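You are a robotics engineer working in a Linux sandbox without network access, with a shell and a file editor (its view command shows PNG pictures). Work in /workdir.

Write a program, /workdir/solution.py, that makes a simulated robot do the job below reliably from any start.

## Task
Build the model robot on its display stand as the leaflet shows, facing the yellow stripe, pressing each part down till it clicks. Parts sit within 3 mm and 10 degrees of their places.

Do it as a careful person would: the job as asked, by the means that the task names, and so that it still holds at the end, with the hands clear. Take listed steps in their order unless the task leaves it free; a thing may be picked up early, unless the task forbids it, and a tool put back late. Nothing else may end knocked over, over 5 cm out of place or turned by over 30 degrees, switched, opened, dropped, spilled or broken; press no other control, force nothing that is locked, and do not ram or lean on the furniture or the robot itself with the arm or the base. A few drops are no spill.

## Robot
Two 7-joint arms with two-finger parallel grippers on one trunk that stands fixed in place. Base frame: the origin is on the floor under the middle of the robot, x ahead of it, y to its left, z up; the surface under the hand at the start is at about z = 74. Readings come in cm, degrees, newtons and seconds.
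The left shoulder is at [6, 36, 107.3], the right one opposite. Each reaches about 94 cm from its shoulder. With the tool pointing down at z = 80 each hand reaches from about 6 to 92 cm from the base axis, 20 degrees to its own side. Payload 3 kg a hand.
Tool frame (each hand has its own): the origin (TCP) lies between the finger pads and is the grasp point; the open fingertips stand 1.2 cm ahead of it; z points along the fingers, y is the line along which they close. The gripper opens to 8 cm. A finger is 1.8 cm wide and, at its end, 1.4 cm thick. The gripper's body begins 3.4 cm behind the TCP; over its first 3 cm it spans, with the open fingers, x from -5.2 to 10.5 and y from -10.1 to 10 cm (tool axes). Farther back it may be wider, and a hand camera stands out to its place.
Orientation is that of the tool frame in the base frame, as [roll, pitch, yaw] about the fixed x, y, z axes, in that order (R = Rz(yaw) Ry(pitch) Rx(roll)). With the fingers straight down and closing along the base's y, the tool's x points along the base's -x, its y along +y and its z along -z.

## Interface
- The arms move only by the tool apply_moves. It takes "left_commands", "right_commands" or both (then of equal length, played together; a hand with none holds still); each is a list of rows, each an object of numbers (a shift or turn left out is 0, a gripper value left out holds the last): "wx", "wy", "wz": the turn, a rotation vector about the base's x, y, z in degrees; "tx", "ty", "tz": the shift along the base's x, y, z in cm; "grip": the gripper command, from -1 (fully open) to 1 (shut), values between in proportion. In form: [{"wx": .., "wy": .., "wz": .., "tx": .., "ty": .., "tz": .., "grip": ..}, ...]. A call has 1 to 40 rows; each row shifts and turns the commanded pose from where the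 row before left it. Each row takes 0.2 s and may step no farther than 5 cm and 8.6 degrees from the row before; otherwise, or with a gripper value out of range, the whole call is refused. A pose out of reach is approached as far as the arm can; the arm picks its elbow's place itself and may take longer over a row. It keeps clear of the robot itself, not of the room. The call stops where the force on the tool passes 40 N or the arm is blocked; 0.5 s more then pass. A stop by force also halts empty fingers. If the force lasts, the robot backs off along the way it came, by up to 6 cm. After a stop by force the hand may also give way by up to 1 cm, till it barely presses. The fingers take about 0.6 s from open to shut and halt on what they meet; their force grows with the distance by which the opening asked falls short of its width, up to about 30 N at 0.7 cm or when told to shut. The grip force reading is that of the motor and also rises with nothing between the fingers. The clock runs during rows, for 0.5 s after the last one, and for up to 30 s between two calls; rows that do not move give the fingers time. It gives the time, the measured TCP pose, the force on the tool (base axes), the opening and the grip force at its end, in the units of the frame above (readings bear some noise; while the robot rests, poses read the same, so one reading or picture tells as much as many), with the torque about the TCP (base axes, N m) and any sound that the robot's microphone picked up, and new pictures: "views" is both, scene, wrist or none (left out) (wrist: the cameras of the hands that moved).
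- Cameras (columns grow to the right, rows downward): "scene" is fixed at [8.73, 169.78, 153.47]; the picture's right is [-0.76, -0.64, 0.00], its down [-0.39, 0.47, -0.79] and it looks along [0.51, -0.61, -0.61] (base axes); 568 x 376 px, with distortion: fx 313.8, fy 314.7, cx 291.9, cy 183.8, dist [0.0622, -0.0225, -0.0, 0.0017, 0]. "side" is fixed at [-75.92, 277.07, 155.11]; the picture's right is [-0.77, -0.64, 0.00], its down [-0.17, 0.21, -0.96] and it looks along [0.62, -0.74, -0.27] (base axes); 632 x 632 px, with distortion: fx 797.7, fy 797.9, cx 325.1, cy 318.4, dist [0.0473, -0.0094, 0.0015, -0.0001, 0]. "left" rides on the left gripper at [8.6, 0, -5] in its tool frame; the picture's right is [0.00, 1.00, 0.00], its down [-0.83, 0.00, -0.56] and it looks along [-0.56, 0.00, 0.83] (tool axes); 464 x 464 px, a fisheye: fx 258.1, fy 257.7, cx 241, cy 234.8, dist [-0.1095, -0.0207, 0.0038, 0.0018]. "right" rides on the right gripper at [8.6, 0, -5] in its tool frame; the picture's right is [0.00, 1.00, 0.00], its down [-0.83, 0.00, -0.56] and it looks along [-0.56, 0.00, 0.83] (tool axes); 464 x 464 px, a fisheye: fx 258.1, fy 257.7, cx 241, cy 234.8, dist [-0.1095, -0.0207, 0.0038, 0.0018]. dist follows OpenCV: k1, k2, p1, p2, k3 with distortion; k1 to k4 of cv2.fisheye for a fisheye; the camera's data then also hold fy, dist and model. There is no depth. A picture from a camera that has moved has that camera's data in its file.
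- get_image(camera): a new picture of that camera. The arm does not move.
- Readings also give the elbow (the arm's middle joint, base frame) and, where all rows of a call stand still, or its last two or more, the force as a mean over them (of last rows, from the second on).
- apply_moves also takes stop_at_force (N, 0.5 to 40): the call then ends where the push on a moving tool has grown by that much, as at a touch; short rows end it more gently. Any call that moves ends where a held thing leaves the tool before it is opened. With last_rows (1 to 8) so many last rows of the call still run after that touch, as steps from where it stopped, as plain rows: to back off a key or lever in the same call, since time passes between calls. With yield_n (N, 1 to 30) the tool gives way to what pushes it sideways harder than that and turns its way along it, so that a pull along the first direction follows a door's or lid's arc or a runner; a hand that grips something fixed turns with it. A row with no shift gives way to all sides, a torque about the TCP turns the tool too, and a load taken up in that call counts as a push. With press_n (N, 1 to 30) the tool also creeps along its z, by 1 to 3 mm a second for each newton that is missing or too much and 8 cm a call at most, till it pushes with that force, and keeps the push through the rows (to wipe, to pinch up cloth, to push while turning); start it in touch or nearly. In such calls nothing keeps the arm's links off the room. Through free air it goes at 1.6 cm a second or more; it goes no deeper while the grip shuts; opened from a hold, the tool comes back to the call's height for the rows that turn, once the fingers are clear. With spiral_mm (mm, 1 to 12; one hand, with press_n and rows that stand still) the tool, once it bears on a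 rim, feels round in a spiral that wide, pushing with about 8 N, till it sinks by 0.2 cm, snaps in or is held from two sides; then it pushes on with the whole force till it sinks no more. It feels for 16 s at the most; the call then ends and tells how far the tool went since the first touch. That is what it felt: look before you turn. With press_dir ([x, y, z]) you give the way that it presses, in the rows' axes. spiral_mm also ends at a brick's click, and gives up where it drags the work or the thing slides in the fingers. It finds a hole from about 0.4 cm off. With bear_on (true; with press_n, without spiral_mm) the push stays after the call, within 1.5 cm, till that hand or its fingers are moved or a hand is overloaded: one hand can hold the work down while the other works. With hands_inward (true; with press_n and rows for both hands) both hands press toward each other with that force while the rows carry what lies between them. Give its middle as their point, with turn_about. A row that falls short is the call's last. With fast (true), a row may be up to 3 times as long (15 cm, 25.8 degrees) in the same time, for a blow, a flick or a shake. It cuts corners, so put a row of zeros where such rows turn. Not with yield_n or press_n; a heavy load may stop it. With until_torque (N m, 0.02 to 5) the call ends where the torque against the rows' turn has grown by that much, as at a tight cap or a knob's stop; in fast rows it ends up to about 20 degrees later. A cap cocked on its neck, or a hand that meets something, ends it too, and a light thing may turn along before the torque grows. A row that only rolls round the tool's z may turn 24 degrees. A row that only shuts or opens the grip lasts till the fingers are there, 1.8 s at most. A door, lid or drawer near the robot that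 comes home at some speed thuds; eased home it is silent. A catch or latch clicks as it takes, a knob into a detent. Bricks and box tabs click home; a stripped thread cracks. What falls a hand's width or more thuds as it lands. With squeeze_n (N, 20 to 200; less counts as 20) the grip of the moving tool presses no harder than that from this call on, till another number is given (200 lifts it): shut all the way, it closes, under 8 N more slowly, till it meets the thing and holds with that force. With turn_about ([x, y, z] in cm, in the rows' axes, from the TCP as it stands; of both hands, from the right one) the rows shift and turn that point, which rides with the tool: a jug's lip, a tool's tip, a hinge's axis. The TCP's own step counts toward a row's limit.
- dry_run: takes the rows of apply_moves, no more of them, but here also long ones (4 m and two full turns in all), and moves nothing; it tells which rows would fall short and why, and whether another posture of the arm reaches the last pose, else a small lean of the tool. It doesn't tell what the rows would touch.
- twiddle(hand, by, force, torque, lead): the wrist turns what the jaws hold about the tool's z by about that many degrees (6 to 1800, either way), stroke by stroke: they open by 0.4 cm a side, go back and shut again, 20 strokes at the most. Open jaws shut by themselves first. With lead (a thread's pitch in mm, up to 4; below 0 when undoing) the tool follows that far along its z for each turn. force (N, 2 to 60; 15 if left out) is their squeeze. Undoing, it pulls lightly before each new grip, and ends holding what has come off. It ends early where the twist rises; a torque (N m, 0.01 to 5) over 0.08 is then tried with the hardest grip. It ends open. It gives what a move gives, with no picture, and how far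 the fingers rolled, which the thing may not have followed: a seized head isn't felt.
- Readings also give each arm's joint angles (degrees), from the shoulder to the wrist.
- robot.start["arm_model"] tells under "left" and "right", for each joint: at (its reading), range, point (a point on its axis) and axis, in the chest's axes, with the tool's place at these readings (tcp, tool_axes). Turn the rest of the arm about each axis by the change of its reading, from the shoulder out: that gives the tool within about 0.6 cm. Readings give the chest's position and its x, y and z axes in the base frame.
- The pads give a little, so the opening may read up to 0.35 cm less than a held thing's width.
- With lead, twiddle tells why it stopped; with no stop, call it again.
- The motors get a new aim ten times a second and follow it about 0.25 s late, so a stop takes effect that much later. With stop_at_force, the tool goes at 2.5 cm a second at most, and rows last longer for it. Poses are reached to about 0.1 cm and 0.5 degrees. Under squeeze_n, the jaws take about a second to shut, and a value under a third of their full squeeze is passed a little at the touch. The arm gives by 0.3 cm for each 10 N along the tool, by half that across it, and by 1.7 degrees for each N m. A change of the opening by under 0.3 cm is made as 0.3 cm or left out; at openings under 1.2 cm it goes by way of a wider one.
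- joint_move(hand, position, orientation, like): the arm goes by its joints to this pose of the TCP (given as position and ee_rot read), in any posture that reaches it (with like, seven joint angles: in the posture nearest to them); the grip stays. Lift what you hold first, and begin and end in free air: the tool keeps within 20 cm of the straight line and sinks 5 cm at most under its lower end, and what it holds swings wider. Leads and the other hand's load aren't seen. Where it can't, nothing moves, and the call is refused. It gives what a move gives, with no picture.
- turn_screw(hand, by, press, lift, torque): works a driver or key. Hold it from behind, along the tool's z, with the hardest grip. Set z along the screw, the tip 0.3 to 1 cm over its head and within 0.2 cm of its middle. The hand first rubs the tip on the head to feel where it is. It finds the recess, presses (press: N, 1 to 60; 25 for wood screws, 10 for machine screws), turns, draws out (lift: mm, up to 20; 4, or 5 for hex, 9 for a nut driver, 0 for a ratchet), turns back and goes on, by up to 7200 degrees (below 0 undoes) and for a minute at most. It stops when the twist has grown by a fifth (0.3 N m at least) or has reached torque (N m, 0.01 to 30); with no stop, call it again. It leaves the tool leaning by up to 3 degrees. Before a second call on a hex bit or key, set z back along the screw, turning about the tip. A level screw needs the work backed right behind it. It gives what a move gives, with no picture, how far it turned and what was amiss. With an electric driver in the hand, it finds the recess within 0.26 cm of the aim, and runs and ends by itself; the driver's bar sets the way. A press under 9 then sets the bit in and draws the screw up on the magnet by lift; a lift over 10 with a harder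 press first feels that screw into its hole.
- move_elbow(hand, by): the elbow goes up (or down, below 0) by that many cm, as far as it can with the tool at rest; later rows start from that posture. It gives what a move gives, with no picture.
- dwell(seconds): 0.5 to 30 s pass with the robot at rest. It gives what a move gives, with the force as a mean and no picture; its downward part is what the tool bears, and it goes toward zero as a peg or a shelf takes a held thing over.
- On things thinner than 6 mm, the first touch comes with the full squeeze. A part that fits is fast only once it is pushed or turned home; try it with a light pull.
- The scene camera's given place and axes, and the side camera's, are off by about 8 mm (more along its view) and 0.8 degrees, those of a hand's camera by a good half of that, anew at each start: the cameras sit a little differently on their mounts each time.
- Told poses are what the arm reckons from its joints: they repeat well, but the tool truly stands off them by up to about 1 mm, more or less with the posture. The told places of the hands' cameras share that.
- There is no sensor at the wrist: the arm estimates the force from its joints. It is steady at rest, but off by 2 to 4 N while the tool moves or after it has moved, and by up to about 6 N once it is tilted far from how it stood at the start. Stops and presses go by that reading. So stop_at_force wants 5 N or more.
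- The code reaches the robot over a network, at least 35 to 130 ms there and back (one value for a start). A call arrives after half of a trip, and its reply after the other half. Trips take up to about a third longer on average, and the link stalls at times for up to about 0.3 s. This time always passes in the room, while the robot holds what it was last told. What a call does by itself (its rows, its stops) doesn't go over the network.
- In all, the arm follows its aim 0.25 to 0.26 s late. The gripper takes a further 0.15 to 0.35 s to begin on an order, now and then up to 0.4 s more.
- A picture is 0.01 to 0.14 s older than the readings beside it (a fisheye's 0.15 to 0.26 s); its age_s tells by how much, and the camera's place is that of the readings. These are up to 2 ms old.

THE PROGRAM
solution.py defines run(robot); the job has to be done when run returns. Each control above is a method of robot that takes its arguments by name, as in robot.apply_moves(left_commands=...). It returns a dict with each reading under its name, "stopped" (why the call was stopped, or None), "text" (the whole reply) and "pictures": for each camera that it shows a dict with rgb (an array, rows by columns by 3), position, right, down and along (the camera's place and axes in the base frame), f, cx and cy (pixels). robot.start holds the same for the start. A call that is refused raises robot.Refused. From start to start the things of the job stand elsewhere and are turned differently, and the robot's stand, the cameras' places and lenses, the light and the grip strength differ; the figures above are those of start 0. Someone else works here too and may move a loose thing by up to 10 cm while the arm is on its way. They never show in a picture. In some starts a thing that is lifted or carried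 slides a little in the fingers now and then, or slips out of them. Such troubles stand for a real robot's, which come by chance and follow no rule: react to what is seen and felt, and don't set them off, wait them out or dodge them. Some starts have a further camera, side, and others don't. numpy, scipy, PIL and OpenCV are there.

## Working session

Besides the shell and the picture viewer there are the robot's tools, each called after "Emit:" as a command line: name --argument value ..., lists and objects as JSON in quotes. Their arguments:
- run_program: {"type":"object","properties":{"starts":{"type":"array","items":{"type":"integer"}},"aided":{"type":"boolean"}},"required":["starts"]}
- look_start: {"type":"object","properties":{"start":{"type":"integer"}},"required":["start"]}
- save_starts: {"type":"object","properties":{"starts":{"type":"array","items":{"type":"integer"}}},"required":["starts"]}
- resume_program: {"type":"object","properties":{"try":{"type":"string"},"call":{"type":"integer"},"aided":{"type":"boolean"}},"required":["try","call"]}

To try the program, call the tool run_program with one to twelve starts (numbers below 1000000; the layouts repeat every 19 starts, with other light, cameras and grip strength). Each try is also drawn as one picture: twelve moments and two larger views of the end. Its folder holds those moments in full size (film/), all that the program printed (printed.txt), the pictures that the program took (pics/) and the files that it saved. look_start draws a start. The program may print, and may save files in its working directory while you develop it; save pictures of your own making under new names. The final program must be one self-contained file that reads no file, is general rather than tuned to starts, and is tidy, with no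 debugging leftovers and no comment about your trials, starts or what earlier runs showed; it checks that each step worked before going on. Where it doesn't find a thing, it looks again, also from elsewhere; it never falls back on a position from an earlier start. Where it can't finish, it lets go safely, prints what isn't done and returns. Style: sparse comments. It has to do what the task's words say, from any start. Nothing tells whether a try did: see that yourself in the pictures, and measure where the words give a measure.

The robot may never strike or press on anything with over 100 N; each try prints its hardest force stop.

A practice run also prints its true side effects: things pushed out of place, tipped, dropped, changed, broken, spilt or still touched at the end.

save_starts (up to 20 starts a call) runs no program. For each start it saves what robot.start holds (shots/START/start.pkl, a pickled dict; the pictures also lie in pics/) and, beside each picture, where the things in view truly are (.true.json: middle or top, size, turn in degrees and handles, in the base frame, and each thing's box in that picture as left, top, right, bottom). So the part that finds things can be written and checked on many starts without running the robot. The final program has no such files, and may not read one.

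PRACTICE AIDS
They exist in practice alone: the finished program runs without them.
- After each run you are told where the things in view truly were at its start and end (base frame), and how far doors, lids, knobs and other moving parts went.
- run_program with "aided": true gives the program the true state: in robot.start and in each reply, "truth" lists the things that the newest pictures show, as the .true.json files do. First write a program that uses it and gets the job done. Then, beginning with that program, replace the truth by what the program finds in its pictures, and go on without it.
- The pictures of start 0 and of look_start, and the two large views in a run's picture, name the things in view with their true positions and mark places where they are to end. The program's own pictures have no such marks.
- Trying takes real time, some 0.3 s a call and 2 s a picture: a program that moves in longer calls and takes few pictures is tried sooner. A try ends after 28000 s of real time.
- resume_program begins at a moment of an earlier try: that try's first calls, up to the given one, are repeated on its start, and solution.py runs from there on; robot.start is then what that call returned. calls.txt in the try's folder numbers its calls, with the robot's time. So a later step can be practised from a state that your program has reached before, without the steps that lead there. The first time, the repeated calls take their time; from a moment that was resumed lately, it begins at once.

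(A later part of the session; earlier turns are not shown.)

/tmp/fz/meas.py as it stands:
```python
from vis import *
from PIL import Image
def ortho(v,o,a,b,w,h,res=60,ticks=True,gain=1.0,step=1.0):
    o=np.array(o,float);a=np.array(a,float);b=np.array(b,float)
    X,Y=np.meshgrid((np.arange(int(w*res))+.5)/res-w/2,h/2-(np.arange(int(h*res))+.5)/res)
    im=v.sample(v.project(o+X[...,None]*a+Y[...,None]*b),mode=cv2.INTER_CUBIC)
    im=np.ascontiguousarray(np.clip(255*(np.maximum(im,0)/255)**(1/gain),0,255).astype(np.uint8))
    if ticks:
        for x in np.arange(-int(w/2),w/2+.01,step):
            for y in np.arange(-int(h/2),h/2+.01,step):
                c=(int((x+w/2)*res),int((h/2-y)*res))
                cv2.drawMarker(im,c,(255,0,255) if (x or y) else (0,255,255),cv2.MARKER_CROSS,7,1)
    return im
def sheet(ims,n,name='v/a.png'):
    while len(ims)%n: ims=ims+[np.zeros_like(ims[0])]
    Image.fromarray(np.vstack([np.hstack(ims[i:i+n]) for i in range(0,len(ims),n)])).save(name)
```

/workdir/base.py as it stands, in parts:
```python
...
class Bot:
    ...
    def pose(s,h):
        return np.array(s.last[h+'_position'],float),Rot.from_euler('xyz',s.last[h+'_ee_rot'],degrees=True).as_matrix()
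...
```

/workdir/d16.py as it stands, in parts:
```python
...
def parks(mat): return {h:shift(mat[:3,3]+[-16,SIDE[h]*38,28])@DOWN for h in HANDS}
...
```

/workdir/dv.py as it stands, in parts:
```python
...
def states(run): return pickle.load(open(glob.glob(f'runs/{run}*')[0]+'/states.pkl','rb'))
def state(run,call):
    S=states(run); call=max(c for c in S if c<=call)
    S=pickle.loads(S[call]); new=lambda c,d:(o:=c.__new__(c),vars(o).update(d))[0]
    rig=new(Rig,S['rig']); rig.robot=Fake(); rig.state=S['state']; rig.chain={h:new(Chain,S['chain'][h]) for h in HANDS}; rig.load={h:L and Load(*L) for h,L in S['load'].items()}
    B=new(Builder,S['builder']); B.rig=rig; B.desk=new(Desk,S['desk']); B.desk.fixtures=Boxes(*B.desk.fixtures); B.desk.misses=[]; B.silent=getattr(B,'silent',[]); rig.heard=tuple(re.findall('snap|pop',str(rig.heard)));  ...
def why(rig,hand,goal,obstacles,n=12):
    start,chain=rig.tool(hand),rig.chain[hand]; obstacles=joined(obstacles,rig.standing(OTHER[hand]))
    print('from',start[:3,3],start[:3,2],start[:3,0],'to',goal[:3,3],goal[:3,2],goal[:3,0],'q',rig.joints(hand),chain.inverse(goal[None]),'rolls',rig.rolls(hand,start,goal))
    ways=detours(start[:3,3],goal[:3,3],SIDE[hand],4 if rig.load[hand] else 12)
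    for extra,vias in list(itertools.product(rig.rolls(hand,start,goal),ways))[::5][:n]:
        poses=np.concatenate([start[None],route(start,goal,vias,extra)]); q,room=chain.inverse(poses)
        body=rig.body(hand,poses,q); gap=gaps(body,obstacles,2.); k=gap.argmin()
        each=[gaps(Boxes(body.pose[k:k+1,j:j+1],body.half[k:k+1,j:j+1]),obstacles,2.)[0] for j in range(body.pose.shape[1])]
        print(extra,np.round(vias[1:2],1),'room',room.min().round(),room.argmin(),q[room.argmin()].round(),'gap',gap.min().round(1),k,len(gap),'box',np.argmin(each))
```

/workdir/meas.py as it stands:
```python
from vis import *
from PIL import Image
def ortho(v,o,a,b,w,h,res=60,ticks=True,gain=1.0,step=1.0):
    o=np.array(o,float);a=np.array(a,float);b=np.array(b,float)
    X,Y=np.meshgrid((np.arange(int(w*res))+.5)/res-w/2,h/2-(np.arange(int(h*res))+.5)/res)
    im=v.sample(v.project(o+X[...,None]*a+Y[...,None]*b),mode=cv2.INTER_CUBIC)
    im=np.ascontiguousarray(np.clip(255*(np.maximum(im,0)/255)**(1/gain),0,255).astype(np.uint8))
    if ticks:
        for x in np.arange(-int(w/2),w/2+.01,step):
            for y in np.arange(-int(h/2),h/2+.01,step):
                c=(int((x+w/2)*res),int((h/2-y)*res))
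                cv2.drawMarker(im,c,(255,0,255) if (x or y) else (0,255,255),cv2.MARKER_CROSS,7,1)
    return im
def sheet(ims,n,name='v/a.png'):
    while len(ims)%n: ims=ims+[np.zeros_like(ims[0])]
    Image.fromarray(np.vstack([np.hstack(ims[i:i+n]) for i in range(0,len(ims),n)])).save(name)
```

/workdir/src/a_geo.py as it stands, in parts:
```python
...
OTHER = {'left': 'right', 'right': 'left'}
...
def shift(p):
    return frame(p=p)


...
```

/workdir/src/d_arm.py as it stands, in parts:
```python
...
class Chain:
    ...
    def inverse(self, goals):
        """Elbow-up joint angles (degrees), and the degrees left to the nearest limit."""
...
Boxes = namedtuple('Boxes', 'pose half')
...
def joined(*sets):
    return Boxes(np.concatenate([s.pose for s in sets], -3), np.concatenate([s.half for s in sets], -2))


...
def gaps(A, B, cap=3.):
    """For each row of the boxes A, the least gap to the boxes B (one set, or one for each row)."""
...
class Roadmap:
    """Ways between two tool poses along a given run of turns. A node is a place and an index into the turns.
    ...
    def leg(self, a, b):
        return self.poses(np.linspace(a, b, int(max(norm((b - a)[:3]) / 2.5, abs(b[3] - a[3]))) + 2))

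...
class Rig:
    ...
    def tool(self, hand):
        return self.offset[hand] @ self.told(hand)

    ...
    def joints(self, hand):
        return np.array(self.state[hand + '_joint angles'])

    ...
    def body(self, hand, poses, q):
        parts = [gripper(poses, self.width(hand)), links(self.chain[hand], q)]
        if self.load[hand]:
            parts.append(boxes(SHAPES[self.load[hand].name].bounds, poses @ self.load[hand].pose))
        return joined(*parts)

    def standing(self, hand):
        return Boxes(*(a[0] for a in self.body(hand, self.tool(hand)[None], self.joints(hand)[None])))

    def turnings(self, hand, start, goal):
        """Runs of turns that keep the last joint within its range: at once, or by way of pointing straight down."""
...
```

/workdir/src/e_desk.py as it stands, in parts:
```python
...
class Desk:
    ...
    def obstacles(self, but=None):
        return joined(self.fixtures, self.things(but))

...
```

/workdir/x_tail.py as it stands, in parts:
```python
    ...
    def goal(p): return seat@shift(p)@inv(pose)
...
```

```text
truly, parts that move: calculator clear button slides from 0 (shut) to 2 (open) mm: -0 at the start, -0 to -0 on the way, -0 at the end; calculator zero button slides from 0 (shut) to 2 (open) mm: -0 at the start, -0 to -0 on the way, -0 at the end; wind-up radio crank turns from 0 (shut) to 360 (open) degrees: -0 at the start, -0 to -0 on the way, -0 at the end; spares drawer slides from 0 (shut) to 95 (open) mm: 0 at the start, 0 to 0 on the way, 0 at the end; corks drawer slides from 0 (shut) to 95 (open) mm: 0 at the start, 0 to 0 on the way, 0 at the end; calculator plus button slides from 0 (shut) to 2 (open) mm: -0 at the start, -0 to -0 on the way, -0 at the end; calculator equals button slides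 from 0 (shut) to 2 (open) mm: -0 at the start, -0 to -0 on the way, -0 at the end; wind-up radio mode switch slides from 0 (shut) to 16 (open) mm: 0 at the start, 0 to 0 on the way, 0 at the end
Cannot go on: the backpack could not be fitted (the left hand finds no free way).
While withdrawing: the left hand finds no free way.
Not fitted: backpack, green arm, red arm, head, beacon, green guard, red guard, mallet, shield.
built 4 calls 516 pictures 102 cpu 430 min 27 MB 277

start 108: the program ran to its end; ended at 1719 s after 1073 calls; force stops 0; side effects: rb mallet is still touched; picture: runs/022_start108/film.png
truly, at the start (base frame, cm): red trimmed leg middle [62.5, -3.9, 76.4], turned 28.0 degrees; green trimmed leg middle [77.1, -33.3, 76.3], turned 42.0 degrees; robot waist middle [72.4, 23.7, 76.0], turned 23.0 degrees; robot chest middle [74.7, 15.1, 77.3], turned -86.0 degrees; robot backpack middle [61.9, 28.5, 75.8], turned 44.0 degrees; red trimmed arm middle [72.7, 2.7, 76.7], turned -114.0 degrees; red shoulder guard middle [62.8, 7.5, 75.6], turned 151.0 degrees; green trimmed arm middle [70.7, -24.2, 76.2], turned 130.0 degrees; green shoulder guard middle [62.0, -49.4, 75.6], turned 91.0 degrees; robot head middle [77.2, -44.2, 76.4], turned -115.0 degrees; yellow beacon middle [78.3, -25.1, 75.5], turned -38.0 degrees; robot shield middle [67.8, -52.4, 75.9], turned 36.0 degrees; robot mallet middle [62.4, -34.2, 75.6], turned 7.0 degrees; blue craft board middle [68.5, -10.0, 76.2], turned -90.0 degrees; display stand middle [72.0, -10.0, 75.8], turned -90.0 degrees; calculator clear button middle [84.1, 9.1, 75.6], slid to -0.0 (shut 0.0, open 0.2)
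truly, at the end (base frame, cm): red trimmed leg middle [71.6, -7.7, 80.0], turned -90.0 degrees; green trimmed leg middle [71.6, -12.3, 80.0], turned -90.0 degrees; robot waist middle [72.1, -10.0, 84.3], turned -89.0 degrees; robot chest middle [73.0, -10.0, 87.4], turned -90.0 degrees; robot backpack middle [75.0, -10.0, 88.5], turned -89.0 degrees; red trimmed arm middle [70.0, -5.4, 86.3], turned -90.0 degrees; red shoulder guard middle [72.2, -4.7, 89.7], turned 90.0 degrees; green trimmed arm middle [70.0, -14.7, 86.3], turned -90.0 degrees; green shoulder guard middle [72.2, -15.3, 89.7], turned 89.0 degrees; robot head middle [72.2, -10.0, 90.8], turned -90.0 degrees; yellow beacon middle [72.2, -10.0, 92.8], turned -170.0 degrees; robot shield middle [67.8, -52.4, 75.9], turned 36.0 degrees; robot mallet middle [67.6, -4.5, 91.9], turned -91.0 degrees; blue craft board middle [68.6, -10.0, 76.2], turned -90.0 degrees; display stand middle [72.2, -10.0, 75.8], turned -90.0 degrees; calculator plus button middle [84.1, 1.0, 75.6], slid to -0.0 (shut 0.0, open 0.2)
truly, parts that move: calculator clear button slides from 0 (shut) to 2 (open) mm: -0 at the start, -0 to -0 on the way, -0 at the end; spares drawer slides from 0 (shut) to 95 (open) mm: 0 at the start, 0 to 0 on the way, 0 at the end; washers drawer slides from 0 (shut) to 95 (open) mm: 0 at the start, 0 to 0 on the way, 0 at the end; cells drawer slides from 0 (shut) to 95 (open) mm: -0 at the start, -0 to -0 on the way, -0 at the end; calculator plus button slides from 0 (shut) to 2 (open) mm: -0 at the start, -0 to -0 on the way, -0 at the end; calculator zero button slides from 0 (shut) to 2 (open) mm: -0 at the start, -0 to -0 on the way, -0 at the end; calculator equals button slides from 0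 (shut) to 2 (open) mm: -0 at the start, -0 to -0 on the way, -0 at the end; wind-up radio crank turns from 0 (shut) to 360 (open) degrees: -0 at the start, -0 to -0 on the way, -0 at the end
FAILED SystemError('dev limit')
built 11 calls 1073 pictures 141 cpu 277 min 41 MB 261

start 109: the program ran to its end; ended at 1931 s after 1043 calls; force stops 0; side effects: none; picture: runs/022_start109/film.png
truly, at the start (base frame, cm): red trimmed leg middle [40.7, -2.3, 76.4], turned 161.0 degrees; green trimmed leg middle [44.5, -11.8, 76.3], turned -83.0 degrees; robot waist middle [51.7, 19.2, 76.0], turned 66.0 degrees; robot chest middle [59.5, 29.6, 77.3], turned -138.0 degrees; robot backpack middle [44.1, 34.8, 75.8], turned -144.0 degrees; red trimmed arm middle [54.6, 9.3, 76.7], turned 136.0 degrees; red shoulder guard middle [46.7, 10.7, 75.6], turned 13.0 degrees; green trimmed arm middle [53.3, -39.9, 76.2], turned -140.0 degrees; green shoulder guard middle [40.6, -29.2, 75.3], turned 90.0 degrees; robot head middle [62.4, -23.9, 76.4], turned -100.0 degrees; yellow beacon middle [46.3, -36.6, 75.6], turned 32.0 degrees; robot shield middle [55.0, -45.9, 75.9], turned -140.0 degrees; robot mallet middle [45.3, -42.7, 75.6], turned -95.0 degrees; calculator clear button middle [69.1, 14.1, 75.6], slid to -0.0 (shut 0.0, open 0.2); calculator one button middle [71.6, 14.1, 75.6], slid to -0.0 (shut 0.0, open 0.2); five hundred yen coin middle [70.5, 23.1, 74.5], turned 0.0 degrees
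truly, at the end (base frame, cm): red trimmed leg middle [56.6, -2.6, 80.0], turned -90.0 degrees; green trimmed leg middle [56.6, -7.2, 80.0], turned -90.0 degrees; robot waist middle [57.1, -4.9, 84.2], turned -90.0 degrees; robot chest middle [57.9, -4.9, 87.3], turned -90.0 degrees; robot backpack middle [60.0, -4.9, 88.3], turned -90.0 degrees; red trimmed arm middle [55.0, -0.2, 86.1], turned -90.0 degrees; red shoulder guard middle [57.2, 0.4, 89.5], turned -90.0 degrees; green trimmed arm middle [55.0, -9.6, 86.1], turned -89.0 degrees; green shoulder guard middle [57.2, -10.2, 89.5], turned -90.0 degrees; robot head middle [57.2, -4.9, 90.7], turned -90.0 degrees; yellow beacon middle [57.2, -4.9, 92.7], turned -156.0 degrees; robot shield middle [55.0, -45.9, 75.9], turned -140.0 degrees; robot mallet middle [52.5, 0.6, 87.3], turned -91.0 degrees; wind-up radio crank middle [61.3, 47.8, 83.9], turned to -0.0 degrees (shut 0.0, open 360.0); spares drawer middle [53.1, -75.4, 102.4], slid to 0.0 (shut 0.0, open 9.5); washers drawer middle [53.1, -75.4, 108.3], slid to 0.0 (shut 0.0, open 9.5)
truly, parts that move: calculator clear button slides from 0 (shut) to 2 (open) mm: -0 at the start, -0 to -0 on the way, -0 at the end; calculator one button slides from 0 (shut) to 2 (open) mm: -0 at the start, -0 to -0 on the way, -0 at the end; spares drawer slides from 0 (shut) to 95 (open) mm: 0 at the start, 0 to 0 on the way, 0 at the end; washers drawer slides from 0 (shut) to 95 (open) mm: 0 at the start, 0 to 0 on the way, 0 at the end; cells drawer slides from 0 (shut) to 95 (open) mm: -0 at the start, -0 to -0 on the way, -0 at the end; calculator plus button slides from 0 (shut) to 2 (open) mm: -0 at the start, -0 to -0 on the way, -0 at the end; calculator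 zero button slides from 0 (shut) to 2 (open) mm: -0 at the start, -0 to -0 on the way, -0 at the end; calculator equals button slides from 0 (shut) to 2 (open) mm: -0 at the start, -0 to -0 on the way, -0 at the end
Cannot go on: the shield could not be fitted (the left hand finds no place to look from).
Not fitted: shield.
built 12 calls 1043 pictures 156 cpu 477 min 45 MB 259

start 110: the program ran to its end; ended at 1662 s after 919 calls; force stops 0; side effects: none; picture: runs/022_start110/film.png
truly, at the start (base frame, cm): red trimmed leg middle [48.9, -0.7, 76.4], turned -50.0 degrees; green trimmed leg middle [54.3, -23.2, 76.3], turned -176.0 degrees; robot waist middle [51.1, 10.2, 76.0], turned -175.0 degrees; robot chest middle [64.7, 30.1, 77.3], turned -86.0 degrees; robot backpack middle [70.1, 19.1, 75.9], turned 95.0 degrees; red trimmed arm middle [52.4, 16.2, 76.7], turned -56.0 degrees; red shoulder guard middle [45.2, 31.4, 75.2], turned -3.0 degrees; green trimmed arm middle [62.2, -17.7, 76.2], turned -51.0 degrees; green shoulder guard middle [52.9, -11.5, 75.6], turned 46.0 degrees; robot head middle [68.7, -26.9, 76.4], turned -60.0 degrees; yellow beacon middle [44.4, -10.3, 75.0], turned -170.0 degrees; robot shield middle [68.0, -40.1, 75.7], turned -18.0 degrees; robot mallet middle [43.8, -27.6, 74.9], turned -178.0 degrees; calculator clear button middle [74.1, 24.0, 75.6], slid to -0.0 (shut 0.0, open 0.2); calculator zero button middle [74.1, 21.3, 75.6], slid to -0.0 (shut 0.0, open 0.2); calculator equals button middle [74.1, 18.6, 75.6], slid to -0.0 (shut 0.0, open 0.2)
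truly, at the end (base frame, cm): red trimmed leg middle [61.6, 7.4, 80.0], turned -90.0 degrees; green trimmed leg middle [61.6, 2.8, 80.0], turned -89.0 degrees; robot waist middle [62.1, 5.1, 84.2], turned -90.0 degrees; robot chest middle [62.9, 5.1, 87.3], turned -90.0 degrees; robot backpack middle [65.0, 5.1, 88.3], turned -90.0 degrees; red trimmed arm middle [60.0, 9.7, 86.1], turned -90.0 degrees; red shoulder guard middle [45.1, 31.5, 75.2], turned -2.0 degrees; green trimmed arm middle [60.0, 0.4, 86.1], turned -90.0 degrees; green shoulder guard middle [52.9, -11.5, 75.6], turned 46.0 degrees; robot head middle [62.2, 5.1, 90.8], turned -90.0 degrees; yellow beacon middle [44.4, -10.3, 75.0], turned -170.0 degrees; robot shield middle [68.0, -40.2, 75.7], turned -18.0 degrees; robot mallet middle [43.6, -27.5, 74.8], turned -120.0 degrees; wind-up radio crank middle [63.1, 57.6, 83.9], turned to -0.0 degrees (shut 0.0, open 360.0); spares drawer middle [58.1, -65.4, 102.4], slid to 0.0 (shut 0.0, open 9.5); wind-up radio mode switch middle [59.7, 58.8, 77.1], slid to 0.0 (shut 0.0, open 1.6)
truly, parts that move: calculator clear button slides from 0 (shut) to 2 (open) mm: -0 at the start, -0 to -0 on the way, -0 at the end; calculator zero button slides from 0 (shut) to 2 (open) mm: -0 at the start, -0 to -0 on the way, -0 at the end; calculator equals button slides from 0 (shut) to 2 (open) mm: -0 at the start, -0 to -0 on the way, -0 at the end; spares drawer slides from 0 (shut) to 95 (open) mm: 0 at the start, 0 to 0 on the way, 0 at the end; washers drawer slides from 0 (shut) to 95 (open) mm: 0 at the start, 0 to 0 on the way, 0 at the end; cells drawer slides from 0 (shut) to 95 (open) mm: -0 at the start, -0 to -0 on the way, -0 at the end; calculator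 plus button slides from 0 (shut) to 2 (open) mm: -0 at the start, -0 to -0 on the way, -0 at the end; wind-up radio crank turns from 0 (shut) to 360 (open) degrees: -0 at the start, -0 to -0 on the way, -0 at the end
Cannot go on: the beacon is nowhere to be seen.
Not fitted: beacon, green guard, red guard, mallet, shield.
built 8 calls 919 pictures 167 cpu 387 min 39 MB 317

start 111: the program ran to its end; ended at 1567 s after 915 calls; force stops 0; side effects: none; picture: runs/022_start111/film.png
truly, at the start (base frame, cm): red trimmed leg middle [66.6, -5.1, 76.4], turned 40.0 degrees; green trimmed leg middle [70.6, -50.0, 76.1], turned -87.0 degrees; robot waist middle [71.2, 19.5, 76.0], turned -90.0 degrees; robot chest middle [67.3, 9.3, 77.3], turned -80.0 degrees; robot backpack middle [72.1, 33.2, 75.8], turned 93.0 degrees; red trimmed arm middle [74.9, 7.4, 76.7], turned -123.0 degrees; red shoulder guard middle [59.9, 25.4, 75.2], turned 162.0 degrees; green trimmed arm middle [71.5, -40.9, 76.2], turned 87.0 degrees; green shoulder guard middle [63.7, -12.4, 75.6], turned -30.0 degrees; robot head middle [70.6, -32.5, 76.4], turned -125.0 degrees; yellow beacon middle [63.1, -43.7, 75.5], turned -37.0 degrees; robot shield middle [71.7, -24.9, 75.9], turned -101.0 degrees; robot mallet middle [61.4, -20.0, 75.3], turned -148.0 degrees; blue craft board middle [73.5, -5.0, 76.2], turned -90.0 degrees; display stand middle [77.0, -5.0, 75.8], turned -90.0 degrees; wind-up radio crank middle [80.6, 45.1, 83.9], turned to -0.0 degrees (shut 0.0, open 360.0)
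truly, at the end (base frame, cm): red trimmed leg middle [76.7, -2.7, 80.0], turned -90.0 degrees; green trimmed leg middle [76.7, -7.3, 80.0], turned -90.0 degrees; robot waist middle [77.2, -5.0, 84.2], turned -90.0 degrees; robot chest middle [78.0, -5.0, 87.3], turned -90.0 degrees; robot backpack middle [80.1, -5.0, 88.4], turned -90.0 degrees; red trimmed arm middle [75.1, -0.4, 86.1], turned -90.0 degrees; red shoulder guard middle [77.3, 0.3, 89.5], turned -90.0 degrees; green trimmed arm middle [75.1, -9.7, 86.1], turned -89.0 degrees; green shoulder guard middle [77.3, -10.3, 89.5], turned 90.0 degrees; robot head middle [77.3, -5.0, 90.7], turned -90.0 degrees; yellow beacon middle [77.3, -5.0, 92.7], turned 115.0 degrees; robot shield middle [66.5, 11.9, 75.9], turned -102.0 degrees; robot mallet middle [72.6, 0.5, 87.3], turned 91.0 degrees; wind-up radio crank middle [80.6, 45.1, 83.9], turned to -0.0 degrees (shut 0.0, open 360.0); wind-up radio mode switch middle [77.0, 45.8, 77.1], slid to 0.0 (shut 0.0, open 1.6); bunch of keys middle [65.9, 49.8, 74.3], turned -1.0 degrees
truly, parts that move: wind-up radio crank turns from 0 (shut) to 360 (open) degrees: -0 at the start, -0 to -0 on the way, -0 at the end; spares drawer slides from 0 (shut) to 95 (open) mm: 0 at the start, 0 to 0 on the way, 0 at the end; washers drawer slides from 0 (shut) to 95 (open) mm: 0 at the start, 0 to 0 on the way, 0 at the end; cells drawer slides from 0 (shut) to 95 (open) mm: -0 at the start, -0 to -0 on the way, -0 at the end; calculator plus button slides from 0 (shut) to 2 (open) mm: -0 at the start, -0 to -0 on the way, -0 at the end; calculator clear button slides from 0 (shut) to 2 (open) mm: -0 at the start, -0 to -0 on the way, -0 at the end; calculator zero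 button slides from 0 (shut) to 2 (open) mm: -0 at the start, -0 to -0 on the way, -0 at the end; calculator equals button slides from 0 (shut) to 2 (open) mm: -0 at the start, -0 to -0 on the way, -0 at the end
Cannot go on: the shield could not be fitted (the left hand finds no free way).
While withdrawing: the left hand finds no free way.
Not fitted: shield.
built 12 calls 915 pictures 132 cpu 274 min 38 MB 259

start 112: the program ran to its end; ended at 2733 s after 1642 calls; force stops 0; side effects: none; picture: runs/022_start112/film.png
truly, at the start (base frame, cm): red trimmed leg middle [61.9, 4.2, 76.4], turned 19.0 degrees; green trimmed leg middle [62.1, -6.9, 76.3], turned 94.0 degrees; robot waist middle [55.2, 24.2, 75.7], turned -105.0 degrees; robot chest middle [61.5, 12.4, 77.3], turned 100.0 degrees; robot backpack middle [66.2, 55.3, 75.5], turned 85.0 degrees; red trimmed arm middle [71.8, 23.6, 76.7], turned 1.0 degrees; red shoulder guard middle [55.9, 38.9, 75.4], turned 179.0 degrees; green trimmed arm middle [76.2, -3.9, 76.2], turned 122.0 degrees; green shoulder guard middle [66.4, -11.8, 75.6], turned 93.0 degrees; robot head middle [79.8, -33.0, 76.4], turned 13.0 degrees; yellow beacon middle [79.1, -15.8, 75.5], turned 97.0 degrees; robot shield middle [64.3, -19.7, 75.9], turned 58.0 degrees; robot mallet middle [62.8, -27.4, 75.6], turned -176.0 degrees; blue craft board middle [68.5, 10.0, 76.2], turned -90.0 degrees; display stand middle [72.0, 10.0, 75.8], turned -90.0 degrees; calculator equals button middle [84.1, 23.7, 75.6], slid to -0.0 (shut 0.0, open 0.2)
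truly, at the end (base frame, cm): red trimmed leg middle [72.1, 12.4, 80.0], turned -88.0 degrees; green trimmed leg middle [72.2, 7.8, 80.0], turned -88.0 degrees; robot waist middle [72.7, 10.2, 84.3], turned -89.0 degrees; robot chest middle [73.5, 10.2, 87.4], turned -90.0 degrees; robot backpack middle [75.6, 10.2, 88.5], turned -88.0 degrees; red trimmed arm middle [70.5, 14.8, 86.3], turned -90.0 degrees; red shoulder guard middle [72.7, 15.5, 89.7], turned -89.0 degrees; green trimmed arm middle [70.6, 5.5, 86.2], turned -90.0 degrees; green shoulder guard middle [72.8, 4.9, 89.7], turned 90.0 degrees; robot head middle [72.7, 10.2, 90.8], turned -89.0 degrees; yellow beacon middle [72.7, 10.1, 92.8], turned -67.0 degrees; robot shield middle [67.7, 4.6, 84.7], turned -89.0 degrees; robot mallet middle [68.0, 15.6, 87.5], turned -89.0 degrees; display stand middle [72.7, 10.1, 75.8], turned -89.0 degrees; blue craft board middle [68.6, 10.0, 76.2], turned -90.0 degrees; right pencil drawer middle [74.2, 1.2, 65.2], slid to 0.0 (shut 0.0, open 30.0)
truly, parts that move: calculator equals button slides from 0 (shut) to 2 (open) mm: -0 at the start, -0 to -0 on the way, -0 at the end; spares drawer slides from 0 (shut) to 95 (open) mm: 0 at the start, 0 to 0 on the way, 0 at the end; washers drawer slides from 0 (shut) to 95 (open) mm: 0 at the start, 0 to 0 on the way, 0 at the end; cells drawer slides from 0 (shut) to 95 (open) mm: -0 at the start, -0 to -0 on the way, -0 at the end; calculator plus button slides from 0 (shut) to 2 (open) mm: -0 at the start, -0 to -0 on the way, -0 at the end; calculator clear button slides from 0 (shut) to 2 (open) mm: -0 at the start, -0 to -0 on the way, -0 at the end; calculator zero button slides from 0 (shut) to 2 (open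) mm: -0 at the start, -0 to -0 on the way, -0 at the end; wind-up radio crank turns from 0 (shut) to 360 (open) degrees: -0 at the start, -0 to -0 on the way, -0 at the end
FAILED SystemError('dev limit')
built 13 calls 1642 pictures 201 cpu 373 min 56 MB 267
```

```bash
cd /workdir; cp -r src src_bak3; cat tr.sh; for s in 98 105 106 111; do echo == $s; grep -n "elbow\|no way\|TROUBLE\|ERROR\|ARM" runs/022_start$s/trace.txt | cut -c1-140 | uniq -f1 | head -24; done
```

```text
#!/bin/bash
# tr.sh RUN [from-regex] : compact trace (quiet lines dropped)
f=$(ls -d runs/$1* | head -1)/trace.txt
sed -n "/${2:-.}/,\$p" $f | grep -v '^  File\|^    [a-z~^{}]\|^     \|Traceback\|^<run' | python3 -c "
import sys,re
for l in sys.stdin:
    l=re.sub(r'\s+',' ',l).replace('[ ','[').replace(' ]',']'); l=re.sub(r'(?<![0-9])0\.','.',l); l=l.replace('stopped in row','row').replace('; the commanded pose is now the measured one','')
    if '$3'=='' :
        m=re.search(r'inspect .* socket \[(.*?)\] rot \[(.*?)\] \[(.*?)\]',l)
        f=lambda s:[float(x+'0') if x.strip('-')=='.' else float(x) for x in s.replace(',',' ').split()]
        if m and max(map(abs,f(m[1])))<.12 and max(map(abs,f(m[2])))<2.5 and len(f(m[3]))==1: continue
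        m=re.search(r'stand \[(.*?)\] \[(.*?)\] pin \[(.*?)\]',l)
        if m and max(map(abs,f(m[1])[:2]))<.1 and min(f(m[2]))>.7 and max(map(abs,f(m[3])))<.15: continue
        if re.search(r'heard: snap \$|hand_over|it sank',l): continue
    print(l[:150])
"
== 98
73:[308]    elbow right 44 -> 26 tool [0.08 0.1 ] 1s
89:[360] GREEN ARM t 543 cpu 68
91:[371]    elbow right 28 -> 23 tool [0.06 0.  ] 1s
93:[372]  TROUBLE the right hand did not arrive [1.0, 0.08, 0.03]
100:[397]    no way right [ 58.84 -51.51 102.85] 3s
101:[397]    no way right [ 58.84 -51.51 102.85] 4s
103:[397]    no way right [ 58.84 -51.51 102.85] 3s
110:[397]    no way right [ 58.84 -51.51 102.85] 4s
116:[397]    no way right [ 58.84 -51.51 102.85] 3s
118:[397]    no way right [ 58.84 -51.51 102.85] 4s
120:[397]    no way right [ 58.84 -51.51 102.85] 3s
123:[397]    no way right [ 58.84 -51.51 102.85] 4s
124:[397]    no way right [ 58.84 -51.51 102.85] 3s
127:[397]  TROUBLE the green arm could not be fitted (the right hand finds no free way) [1.01]
128:[397]    no way right [ 58.84 -51.51 102.85] 3s
129:[397]    no way right [ 58.84 -51.51 102.85] 4s
== 105
72:[302]    elbow left 61 -> 21 tool [0.06 0.14] 2s
77:[316]    no way left [ 54.11  40.3  102.92] 2s
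105:[316]  TROUBLE the backpack could not be fitted (the left hand finds no free way) [0.86]
106:[316]    no way left [ 54.11  40.3  102.92] 2s
== 106
13:[90]  TROUBLE the green leg slipped out of the right hand []
63:[388]    elbow right 23 -> 4 tool [0.04 0.1 ] 1s
94:[492]    elbow left 60 -> 18 tool [0.03 0.13] 2s
99:[505]    no way left [ 58.2   30.76 102.94] 3s
127:[505]  TROUBLE the backpack could not be fitted (the left hand finds no free way) [0.87]
128:[505]    no way left [ 58.2   30.76 102.94] 3s
== 111
72:[310]    elbow left 57 -> 10 tool [0.12 0.08] 2s
87:[361] GREEN ARM t 572 cpu 69
101:[432] RED ARM t 676 cpu 77
103:[447]    elbow right 17 -> 17 tool [0.02 0.1 ] 1s
185:[777]    elbow left 57 -> 25 tool [0.03 0.1 ] 2s
212:[887]    elbow left 51 -> 23 tool [0.05 0.  ] 2s
216:[891]    elbow left 22 -> 9 tool [0.03 0.1 ] 1s
221:[904]    no way left [ 63.29  36.31 102.51] 2s
246:[904]  TROUBLE the shield could not be fitted (the left hand finds no free way) [0.75]
247:[904]    no way left [ 63.29  36.31 102.51] 2s
```

```bash
cd /workdir && sed -n 66,80p runs/022_start105/trace.txt | cut -c1-170; sed -n 296,322p runs/022_start105/calls.txt | cut -c1-200; echo; sed -n 88,104p runs/022_start98/trace.txt | cut -c1-170;  sed -n 366,398p runs/022_start98/calls.txt | cut -c1-160
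```

```text
[283] BACKPACK t 460 cpu 67
[290]   search [49, 50] backpack missing [] best 0.93 off {'backpack': 0.1} 2s
[297]   seized left close x [0.   1.   0.75] [-0. -1.  0.] w 3.74 3.76 like [0.85]
[299]    inspect left [52] socket [0.01 0.04 0.03] rot [ 0.2 -0.4  0.3] [0.75]
[299]   plan left pass 6.6 tilt 45 1s
[299]   hand_over
[302]    elbow left 61 -> 21 tool [0.06 0.14] 2s
[303]    inspect left [53] socket [ 0.01 -0.03 -0.  ] rot [-0.3  0.3 -0.1] [0.77]
[308]    inspect left [54, 55] socket [-0.    0.04  0.03] rot [-0.1 -0.1 -0.1] [0.82]
[312]   seized right close x [0.  0.  3.5] [ 0. -0. -1.] w 3.74 3.72 like [0.82]
[316]    inspect right [56, 57] socket [ 0.   -0.   -0.01] rot [ 0.1 -0.2  0.1] [0.86]
[316]    no way left [ 54.11  40.3  102.92] 2s
[316]    no way left [ 54.11  40.3  102.92] 2s
[316]    no way left [ 54.11  40.3  102.92] 2s
[316]    no way left [ 54.11  40.3  102.92] 2s
296 483.4 s apply_moves
297 484.6 s apply_moves
298 487.0 s apply_moves
299 487.1 s get_image
300 488.4 s dry_run
301 494.8 s apply_moves
302 496.6 s move_elbow
303 496.7 s get_image
304 498.1 s apply_moves
305 498.2 s dry_run
306 504.8 s apply_moves
307 504.9 s get_image
308 505.1 s get_image
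309 506.8 s apply_moves
310 509.5 s apply_moves
311 510.9 s apply_moves
312 512.1 s apply_moves
313 513.0 s apply_moves
314 516.2 s apply_moves
315 516.3 s get_image
316 516.5 s get_image
317 546.6 s dry_run
318 548.4 s apply_moves
319 552.9 s apply_moves
320 554.1 s apply_moves
321 557.2 s apply_moves
322 558.0 s dry_run

[357]       rungs -0.03|-2,-4,14 ; -0.05|-3,-5,14 ; -0.06|-3,-4,14 ; -0.13|-5,-3,18 ; -0.14|-2,-3,18 ; -0.15|-2,-3,19 ; -0.40|-2,-1,18
[360] GREEN ARM t 543 cpu 68
[367]   search [60, 61] green arm missing [] best 1.0 off {'green arm': 0.1} 1s
[371]    elbow right 28 -> 23 tool [0.06 0.  ] 1s
[372]    STOP stopped in row 7 (right hand): the arm was blocked (hand on something outside); the commanded pose is now the 
[372]  TROUBLE the right hand did not arrive [1.0, 0.08, 0.03]
[380]   search [62, 63] green arm missing [] best 1.01 off {'green arm': 0.1} 1s
[389]   seized right close y [ 1.75 -0.    0.5 ] [-1. -0. -0.] w 1.96 1.99 like [1.04]
[391]    inspect right [65] socket [-0.05 -0.04  0.02] rot [ 0.4 -0.9 -0. ] [1.09]
[391]   plan right lay 17.2 tilt 22 7s
[391]   lay
[394]    inspect right [66] socket [-0.01  0.04  0.06] rot [ 0.2 -0.1  0.5] [1.01]
[397]    no way right [ 58.84 -51.51 102.85] 3s
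[397]    no way right [ 58.84 -51.51 102.85] 4s
[397]    no way right [ 58.84 -51.51 102.85] 4s
[397]    no way right [ 58.84 -51.51 102.85] 3s
[397]    no way right [ 58.84 -51.51 102.85] 3s
366 554.0 s apply_moves
367 554.0 s get_image
368 559.2 s apply_moves
369 559.3 s dry_run
370 562.7 s apply_moves
371 563.7 s move_elbow
372 565.6 s apply_moves
373 568.7 s apply_moves
374 570.3 s apply_moves
375 570.4 s dry_run
376 573.2 s apply_moves
377 573.2 s get_image
378 573.5 s dry_run
379 578.3 s apply_moves
380 578.3 s get_image
381 589.8 s apply_moves
382 589.9 s dry_run
383 598.5 s apply_moves
384 599.8 s apply_moves
385 599.9 s get_image
386 601.5 s apply_moves
387 604.4 s apply_moves
388 605.8 s apply_moves
389 606.9 s apply_moves
390 609.3 s apply_moves
391 609.3 s get_image
392 617.6 s dry_run
393 626.0 s apply_moves
394 626.0 s get_image
395 629.0 s apply_moves
396 630.1 s apply_moves
397 632.3 s apply_moves
```

```bash
cd /workdir && grep -h elbow runs/022*/trace.txt | cut -d']' -f2- | awk '{print $2,$3,$5}' | tr '\n' ';'; ls runs/022_start105/film
```

```text
right 21 21;right 28 21;left 24 24;right 23 15;right 25 18;right 86 30;right 17 17;right 59 23;left 61 21;right 23 4;left 60 18;right 23 8;left 40 5;right 22 11;right 25 16;right 19 6;right 28 20;right 20 20;right 28 18;right 26 15;right 32 28;right 21 8;left 35 21;right 120 23;left 57 10;right 17 17;left 57 25;left 51 23;left 22 9;left 32 29;right 67 22;left 22 15;right 20 11;right 56 3;right 16 2;right 16 6;left 36 18;right 16 16;left 28 9;right 67 23;right 68 15;right 83 26;right 15 15;right 23 17;right 19 10;right 44 26;right 28 23;left 51 4;left 56 17;right 119 10;right 84 23;right 21 12;00_0s.png
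01_25s.png
02_44s.png
03_72s.png
04_128s.png
05_167s.png
06_201s.png
07_249s.png
08_311s.png
09_386s.png
10_453s.png
11_571s.png
```

```bash
cd /workdir && export OMP_NUM_THREADS=1 && python3 - <<'E'
import re
s=open('dv.py').read()
s=s[:s.index('def why(')]+'''def why(rig,hand,goal,obstacles):
    start,chain=rig.tool(hand),rig.chain[hand]; obstacles=joined(obstacles,rig.standing(OTHER[hand]))
    print('from',start[:3,3],start[:3,2],start[:3,0],'to',goal[:3,3],goal[:3,2],goal[:3,0],'\\nq',rig.joints(hand),*chain.inverse(start[None]),'goal',*chain.inverse(goal[None]))
    for turns in rig.turnings(hand,start,goal):
        poses=Roadmap(turns,0,0); poses=poses.leg(*poses.ends); q,room=chain.inverse(poses); body=rig.body(hand,poses,q)
        print('room',room.round().astype(int)); print('gap',gaps(body,obstacles,2.).round(1))
    for ray in (-start[:3,2],Z,X,-X,Y,-Y):
        poses=shift(np.outer((0,1.5,3,4.5,6),ray))@start; q,room=chain.inverse(poses); body=rig.body(hand,poses,q)
        each=[gaps(Boxes(body.pose[2:3,j:j+1],body.half[2:3,j:j+1]),obstacles,2.)[0] for j in range(body.pose.shape[1])]
        print(ray,room.round(),gaps(body,obstacles,2.).round(1),'box',np.argmin(each),q[2].round())
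'''
open('dv.py','w').write(s)
E
cat > d59.py <<'E'
from dv import *
B=state(sys.argv[1],int(sys.argv[2])); h=sys.argv[3]
why(B.rig,h,B.parks[h],B.desk.obstacles())
E
python3 d59.py 022_start105 316 left;python3 d59.py 022_start106 505 left; python3 d59.py 022_start111 904 left; python3 -c "
from dv import *
print(list(states('022_start98'))[-4:]); c=state('022_start98',397).rig.chain['left']; print(np.degrees(c.low),np.degrees(c.high))"; python3 d59.py 022_start98 397 right
```

```text
from [65.57 31.84 86.3 ] [-0.   -0.71 -0.7 ] [ 0.26  0.68 -0.69] to [ 54.11  40.3  102.92] [ 0.  0. -1.] [-1.  0.  0.] 
q [ -24.4   32.4   19.7  111.7   44.6   53.6 -144.4] [[  -6.73   30.99    0.06  110.53   54.53   60.22 -149.34]] [59.66] goal [[ -5.11  -8.15   0.   134.54  -0.    53.61  -5.11]] [39.46]
room [60 62 60 58 56 55 53 52 50 49 48 47 46 45 44 43 42 41 41 40 39]
gap [1.7 1.2 0.8 1.4 1.7 2.  2.  2.  2.  2.  2.  2.  2.  2.  2.  2.  2.  2.  2.  2.  2. ]
room [60 62 60 58 57 55 54 52 51 50 49 48 46 45 44 44 43 42 41 41 40 40 39]
gap [1.7 1.2 0.8 1.3 1.6 1.7 2.  2.  2.  2.  2.  2.  2.  2.  2.  2.  2.  2.  2.  2.  2.  2.  2. ]
room [ 60  54  48  42  36  30  24  19  13   7   1  -4 -10 -15 -11  -5   0   6  11  17  22  27  33  38  43  49  50  50  50  49  49  49  48  48  48  47  47  47  47  46  46  46
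  46  46  45  45  45  45  45  44  38  31  23  15   8   0  -7 -15  -9  -2   6  14  21  29  36  42  42  42  41  41  41  41  41  41  41  41  40  40  40  40  40  40  40  40
  40  40  39]
gap [ 1.7  1.7  1.5  1.3  1.2  1.1  0.2 -0.4 -0.9 -1.5 -1.7 -1.6 -1.6 -1.6 -1.5 -1.4 -1.  -0.6 -0.3  0.1  0.5  0.3 -0.2 -0.1 -0.1 -0.   0.2  0.4  0.6  0.8  0.5  0.3 -0.2
 -0.9 -1.  -0.9 -0.9 -0.9 -0.7 -0.5 -0.4 -0.4 -0.2  0.   0.2  0.4  1.4  1.6  1.6  1.8  1.7  1.9  2.   2.   2.   2.   2.   2.   2.   2.   2.   2.   2.   2.   2.   2.
  2.   2.   2.   2.   2.   2.   2.   2.   2.   2.   2.   2.   2.   2.   2.   2.   2.   2.   2.   2.   2. ]
[0.   0.71 0.7 ] [60. 60. 61. 61. 62.] [ 1.7  0.6 -0.4 -0.5 -0.5] box 9 [  -9.   29.    0.  110.   52.   63. -148.]
[0. 0. 1.] [60. 61. 62. 63. 63.] [1.7 1.4 1.7 1.9 2. ] box 9 [  -7.   28.    0.  111.   53.   62. -147.]
[1. 0. 0.] [60. 61. 62. 62. 60.] [1.7 1.7 1.7 1.7 1.7] box 9 [  -7.   35.    0.  104.   53.   62. -147.]
[-1. -0. -0.] [60. 58. 57. 54. 51.] [1.7 1.7 1.4 1.4 1.8] box 8 [  -7.   27.    0.  117.   56.   59. -152.]
[0. 1. 0.] [60. 59. 59. 59. 58.] [ 1.7  0.2 -1.3 -2.8 -3.5] box 9 [ -10.   32.    0.  109.   52.   62. -150.]
[-0. -1. -0.] [60. 60. 61. 61. 61.] [ 1.7  0.7 -0.3 -1.4 -2.5] box 13 [  -4.   31.    0.  111.   57.   58. -148.]
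from [70.45 21.37 86.32] [-0.   -0.71 -0.7 ] [ 0.    0.7  -0.71] to [ 58.2   30.76 102.94] [ 0.  0. -1.] [-1.  0.  0.] 
q [ -11.6   38.4   17.8  101.6   46.9   50.4 -121.6] [[   3.52   37.12    0.08  100.64   57.93   56.71 -126.48]] [61.88] goal [[  5.73  -1.25  -0.   126.51  -0.    54.73   5.74]] [47.49]
room [62 64 67 67 65 63 61 59 58 56 55 54 52 51 50 50 49 48 47]
gap [1.6 1.3 1.2 1.9 2.  2.  2.  2.  2.  2.  2.  2.  2.  2.  2.  2.  2.  2.  2. ]
room [62 64 66 67 65 64 62 60 59 57 56 55 54 53 52 51 50 50 49 48 47]
gap [1.6 1.4 1.  1.6 2.  2.  2.  2.  2.  2.  2.  2.  2.  2.  2.  2.  2.  2.  2.  2.  2. ]
room [ 62  63  63  64  59  53  47  42  36  30  25  19  13   8   2  -3  -9 -14 -12  -7  -1   4  10  15  20  26  31  37  42  47  53  58  60  59  59  59  59  59  58  58  58  58
  58  57  57  57  57  56  56  51  44  36  29  21  13   6  -2 -10 -15  -7   1   8  16  24  31  39  47  51  51  51  51  51  50  50  50  50  50  49  49  49  49  49  48  48
  48  48  48  48  47]
gap [ 1.6  1.6  1.4  1.2  1.1  1.   0.1 -0.3 -1.1 -1.7 -1.8 -1.7 -1.7 -1.7 -1.6 -1.3 -0.7 -0.5  0.1  0.7  0.7  0.1 -0.1 -0.1 -0.1 -0.   0.1  0.3  1.4  1.3  1.1  0.7  0.
 -0.7 -0.8 -0.8 -0.8 -0.7 -0.7 -0.5  0.7  0.7  0.8 -0.1  0.   0.2  0.4  0.6  1.2  2.   1.   0.7  0.8  0.8  1.3  2.   2.   2.   2.   2.   2.   2.   2.   2.   2.   2.
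  2.   2.   2.   2.   2.   2.   2.   2.   2.   2.   2.   2.   2.   2.   2.   2.   2.   2.   2.   2.   2.   2.   2. ]
[0.   0.71 0.7 ] [62. 63. 64. 65. 66.] [1.6 2.  1.  0.6 0.6] box 9 [   1.   35.    0.  101.   56.   59. -126.]
[0. 0. 1.] [62. 64. 65. 67. 68.] [1.6 0.9 1.7 1.4 2. ] box 8 [   3.   34.    0.  101.   57.   58. -124.]
[1. 0. 0.] [62. 60. 57. 55. 52.] [1.6 1.6 1.6 2.  2. ] box 13 [   3.   42.    0.   93.   56.   59. -124.]
[-1. -0. -0.] [62. 64. 66. 63. 60.] [1.6 1.6 1.9 1.9 2. ] box 8 [   4.   33.    0.  108.   60.   55. -129.]
[0. 1. 0.] [62. 62. 62. 62. 62.] [ 1.6  1.6  0.1 -1.4 -2.7] box 9 [   1.   37.    0.  101.   56.   58. -128.]
[-0. -1. -0.] [62. 62. 62. 61. 61.] [ 1.6  0.5 -0.6 -1.6 -2.7] box 13 [   6.   37.    0.  100.   59.   55. -125.]
from [75.35 27.32 88.17] [ 0.   -0.87 -0.5 ] [ 0.26  0.48 -0.84] to [ 63.29  36.31 102.51] [ 0.  0. -1.] [-1.  0.  0.] 
q [ -10.5   47.2    6.4   85.    59.3   71.6 -143.2] [[  -5.88   46.98    0.04   84.8    63.43   74.4  -144.7 ]] [52.02] goal [[ -0.31   6.89   0.   116.85  -0.    56.27  -0.31]] [57.15]
room [52 54 57 59 61 63 65 67 69 70 70 69 67 66 65 64 63 61 60 60 59 58 57]
gap [1.2 0.6 0.  1.  2.  2.  2.  2.  2.  2.  2.  2.  2.  2.  2.  2.  2.  2.  2.  2.  2.  2.  2. ]
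room [52 54 57 59 61 63 65 66 68 69 71 70 68 67 66 65 64 63 62 61 60 59 59 58 57]
gap [1.2 0.6 0.1 0.8 2.  2.  2.  2.  2.  2.  2.  2.  2.  2.  2.  2.  2.  2.  2.  2.  2.  2.  2.  2.  2. ]
room [ 52  53  53  47  41  36  30  24  19  13   8   2  -3  -9 -14 -13  -7  -2   3   9  14  19  24  29  34  39  44  49  54  59  64  69  71  70  70  70  70  69  69  69  69  68
  68  68  67  67  67  67  65  57  50  42  34  27  19  12   4  -4 -11 -13  -5   2  10  18  25  33  41  48  56  61  61  61  60  60  60  60  59  59  59  59  59  58  58  58
  58  58  58  57  57]
gap [ 1.2  1.   1.   1.   1.1  0.4  0.4  0.3  0.1 -0.1 -0.3 -0.4 -0.4 -0.6 -0.7 -0.8 -0.9 -0.7  0.   0.3  0.6  0.7  0.1 -0.8 -1.  -1.1 -1.2 -1.1 -0.9 -0.7 -0.1  0.6  0.
 -0.7 -1.4 -2.3 -2.6 -2.8 -3.  -2.9 -2.8 -2.8 -2.6 -2.5 -2.4 -2.1 -1.6 -0.9 -0.1  1.   2.   1.2  0.3  0.5  0.5  0.4  0.7  0.9  1.3  2.   2.   2.   2.   2.   1.6  1.7
  2.   2.   2.   2.   2.   2.   2.   2.   2.   2.   2.   2.   2.   2.   2.   2.   2.   2.   2.   2.   2.   2.   2. ]
[-0.    0.87  0.5 ] [52. 53. 52. 52. 51.] [ 1.2 -0.1 -1.4 -2.7 -2.8] box 9 [  -8.   46.    0.   84.   62.   77. -144.]
[0. 0. 1.] [52. 53. 54. 54. 54.] [1.2 1.2 1.2 1.2 1. ] box 9 [  -6.   44.    0.   86.   63.   75. -143.]
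[1. 0. 0.] [52. 48. 43. 38. 31.] [1.2 1.1 1.1 1.1 1.1] box 9 [  -6.   53.    0.   75.   63.   76. -141.]
[-1. -0. -0.] [52. 55. 57. 59. 58.] [1.2 1.3 1.5 1.7 2. ] box 9 [  -6.   42.    0.   93.   64.   73. -148.]
[0. 1. 0.] [52. 52. 51. 51. 50.] [ 1.2 -0.3 -1.8 -3.3 -3.4] box 9 [  -9.   48.    0.   83.   62.   76. -145.]
[-0. -1. -0.] [52. 52. 52. 53. 53.] [ 1.2  1.1  0.2 -0.6 -1.5] box 8 [  -3.   47.    0.   86.   65.   72. -144.]
[360, 373, 391, 397]
[-164.  -99. -164.    6. -164.  -33. -209.] [164.  99. 164. 174. 164. 179. 119.]
from [59.12  7.99 81.26] [ 0.02 -0.37 -0.93] [-0.02 -0.93  0.37] to [ 58.84 -51.51 102.85] [ 0.  0. -1.] [-1.  0.  0.] 
q [ 53.9  53.4 -14.4  75.7  -4.9  66.4 -42.7] [[ 43.59  52.39  -0.03  75.49 -17.49  67.68 -36.46]] [43.49] goal [[-16.35   3.06   0.   121.3    0.    55.64 -16.34]] [52.7]
room [43 50 55 59 62 65 68 64 61 58 56 53 51 49 48 47 46 45 45 45 45 46 46 48 49 51 53]
gap [1.7 1.7 2.  2.  2.  2.  1.3 2.  2.  2.  2.  2.  2.  2.  2.  2.  2.  2.  2.  2.  2.  2.  2.  2.  2.  2.  2. ]
room [43 50 55 59 62 65 67 64 61 58 55 53 51 49 48 46 46 45 45 45 45 46 47 48 49 51 53]
gap [1.7 1.7 2.  2.  2.  2.  1.3 2.  2.  2.  2.  2.  2.  2.  2.  2.  2.  2.  2.  2.  2.  2.  2.  2.  2.  2.  2. ]
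room [ 43  46  48  51  52  54  55  56  58  59  60  61  62  63  64  56  48  40  32  23  15   7  -1  -9 -14  -6   3  11  19  28  36  45  52  52  51  50  50  49  49  48  48  47
  47  47  47  46  46  41  34  27  20  13   6  -1  -8 -15 -10  -3   4  11  18  25  32  39  45  45  45  46  46  46  46  47  47  47  48  48  48  49  49  50  50  51  51  52
  52  53]
gap [1.7 1.7 1.6 1.7 1.6 1.6 1.8 2.  2.  2.  2.  2.  2.  2.  2.  2.  2.  2.  2.  2.  1.6 1.5 1.5 1.5 1.6 1.8 2.  2.  2.  2.  2.  2.  2.  2.  2.  2.  2.  2.  2.  2.  2.  2.
 2.  2.  2.  2.  2.  2.  2.  2.  2.  2.  2.  2.  2.  2.  2.  2.  2.  2.  2.  2.  2.  2.  2.  2.  2.  2.  2.  2.  2.  2.  2.  2.  2.  2.  2.  2.  2.  2.  2.  2.  2.  2.
 2.  2. ]
[-0.02  0.37  0.93] [43. 42. 41. 40. 38.] [ 1.7  0.2 -1.3 -2.8 -3.7] box 11 [ 44.  51.  -0.  73. -17.  71. -37.]
[0. 0. 1.] [43. 44. 44. 44. 44.] [ 1.7  0.4 -1.  -1.5 -1.5] box 11 [ 44.  49.  -0.  76. -17.  70. -37.]
[1. 0. 0.] [43. 39. 34. 29. 22.] [1.7 1.6 1.6 1.6 1.8] box 0 [ 42.  57.  -0.  66. -17.  71. -39.]
[-1. -0. -0.] [43. 47. 51. 53. 54.] [1.7 1.7 1.7 1.7 1.7] box 3 [ 45.  48.  -0.  83. -17.  65. -34.]
[0. 1. 0.] [43. 39. 35. 29. 23.] [ 1.7  1.2  0.6 -0.3 -1.1] box 11 [ 45.  57.  -0.  67. -17.  72. -36.]
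[-0. -1. -0.] [43. 47. 51. 52. 54.] [1.7 1.1 1.1 1.9 2. ] box 3 [ 42.  48.  -0.  83. -19.  64. -37.]
```

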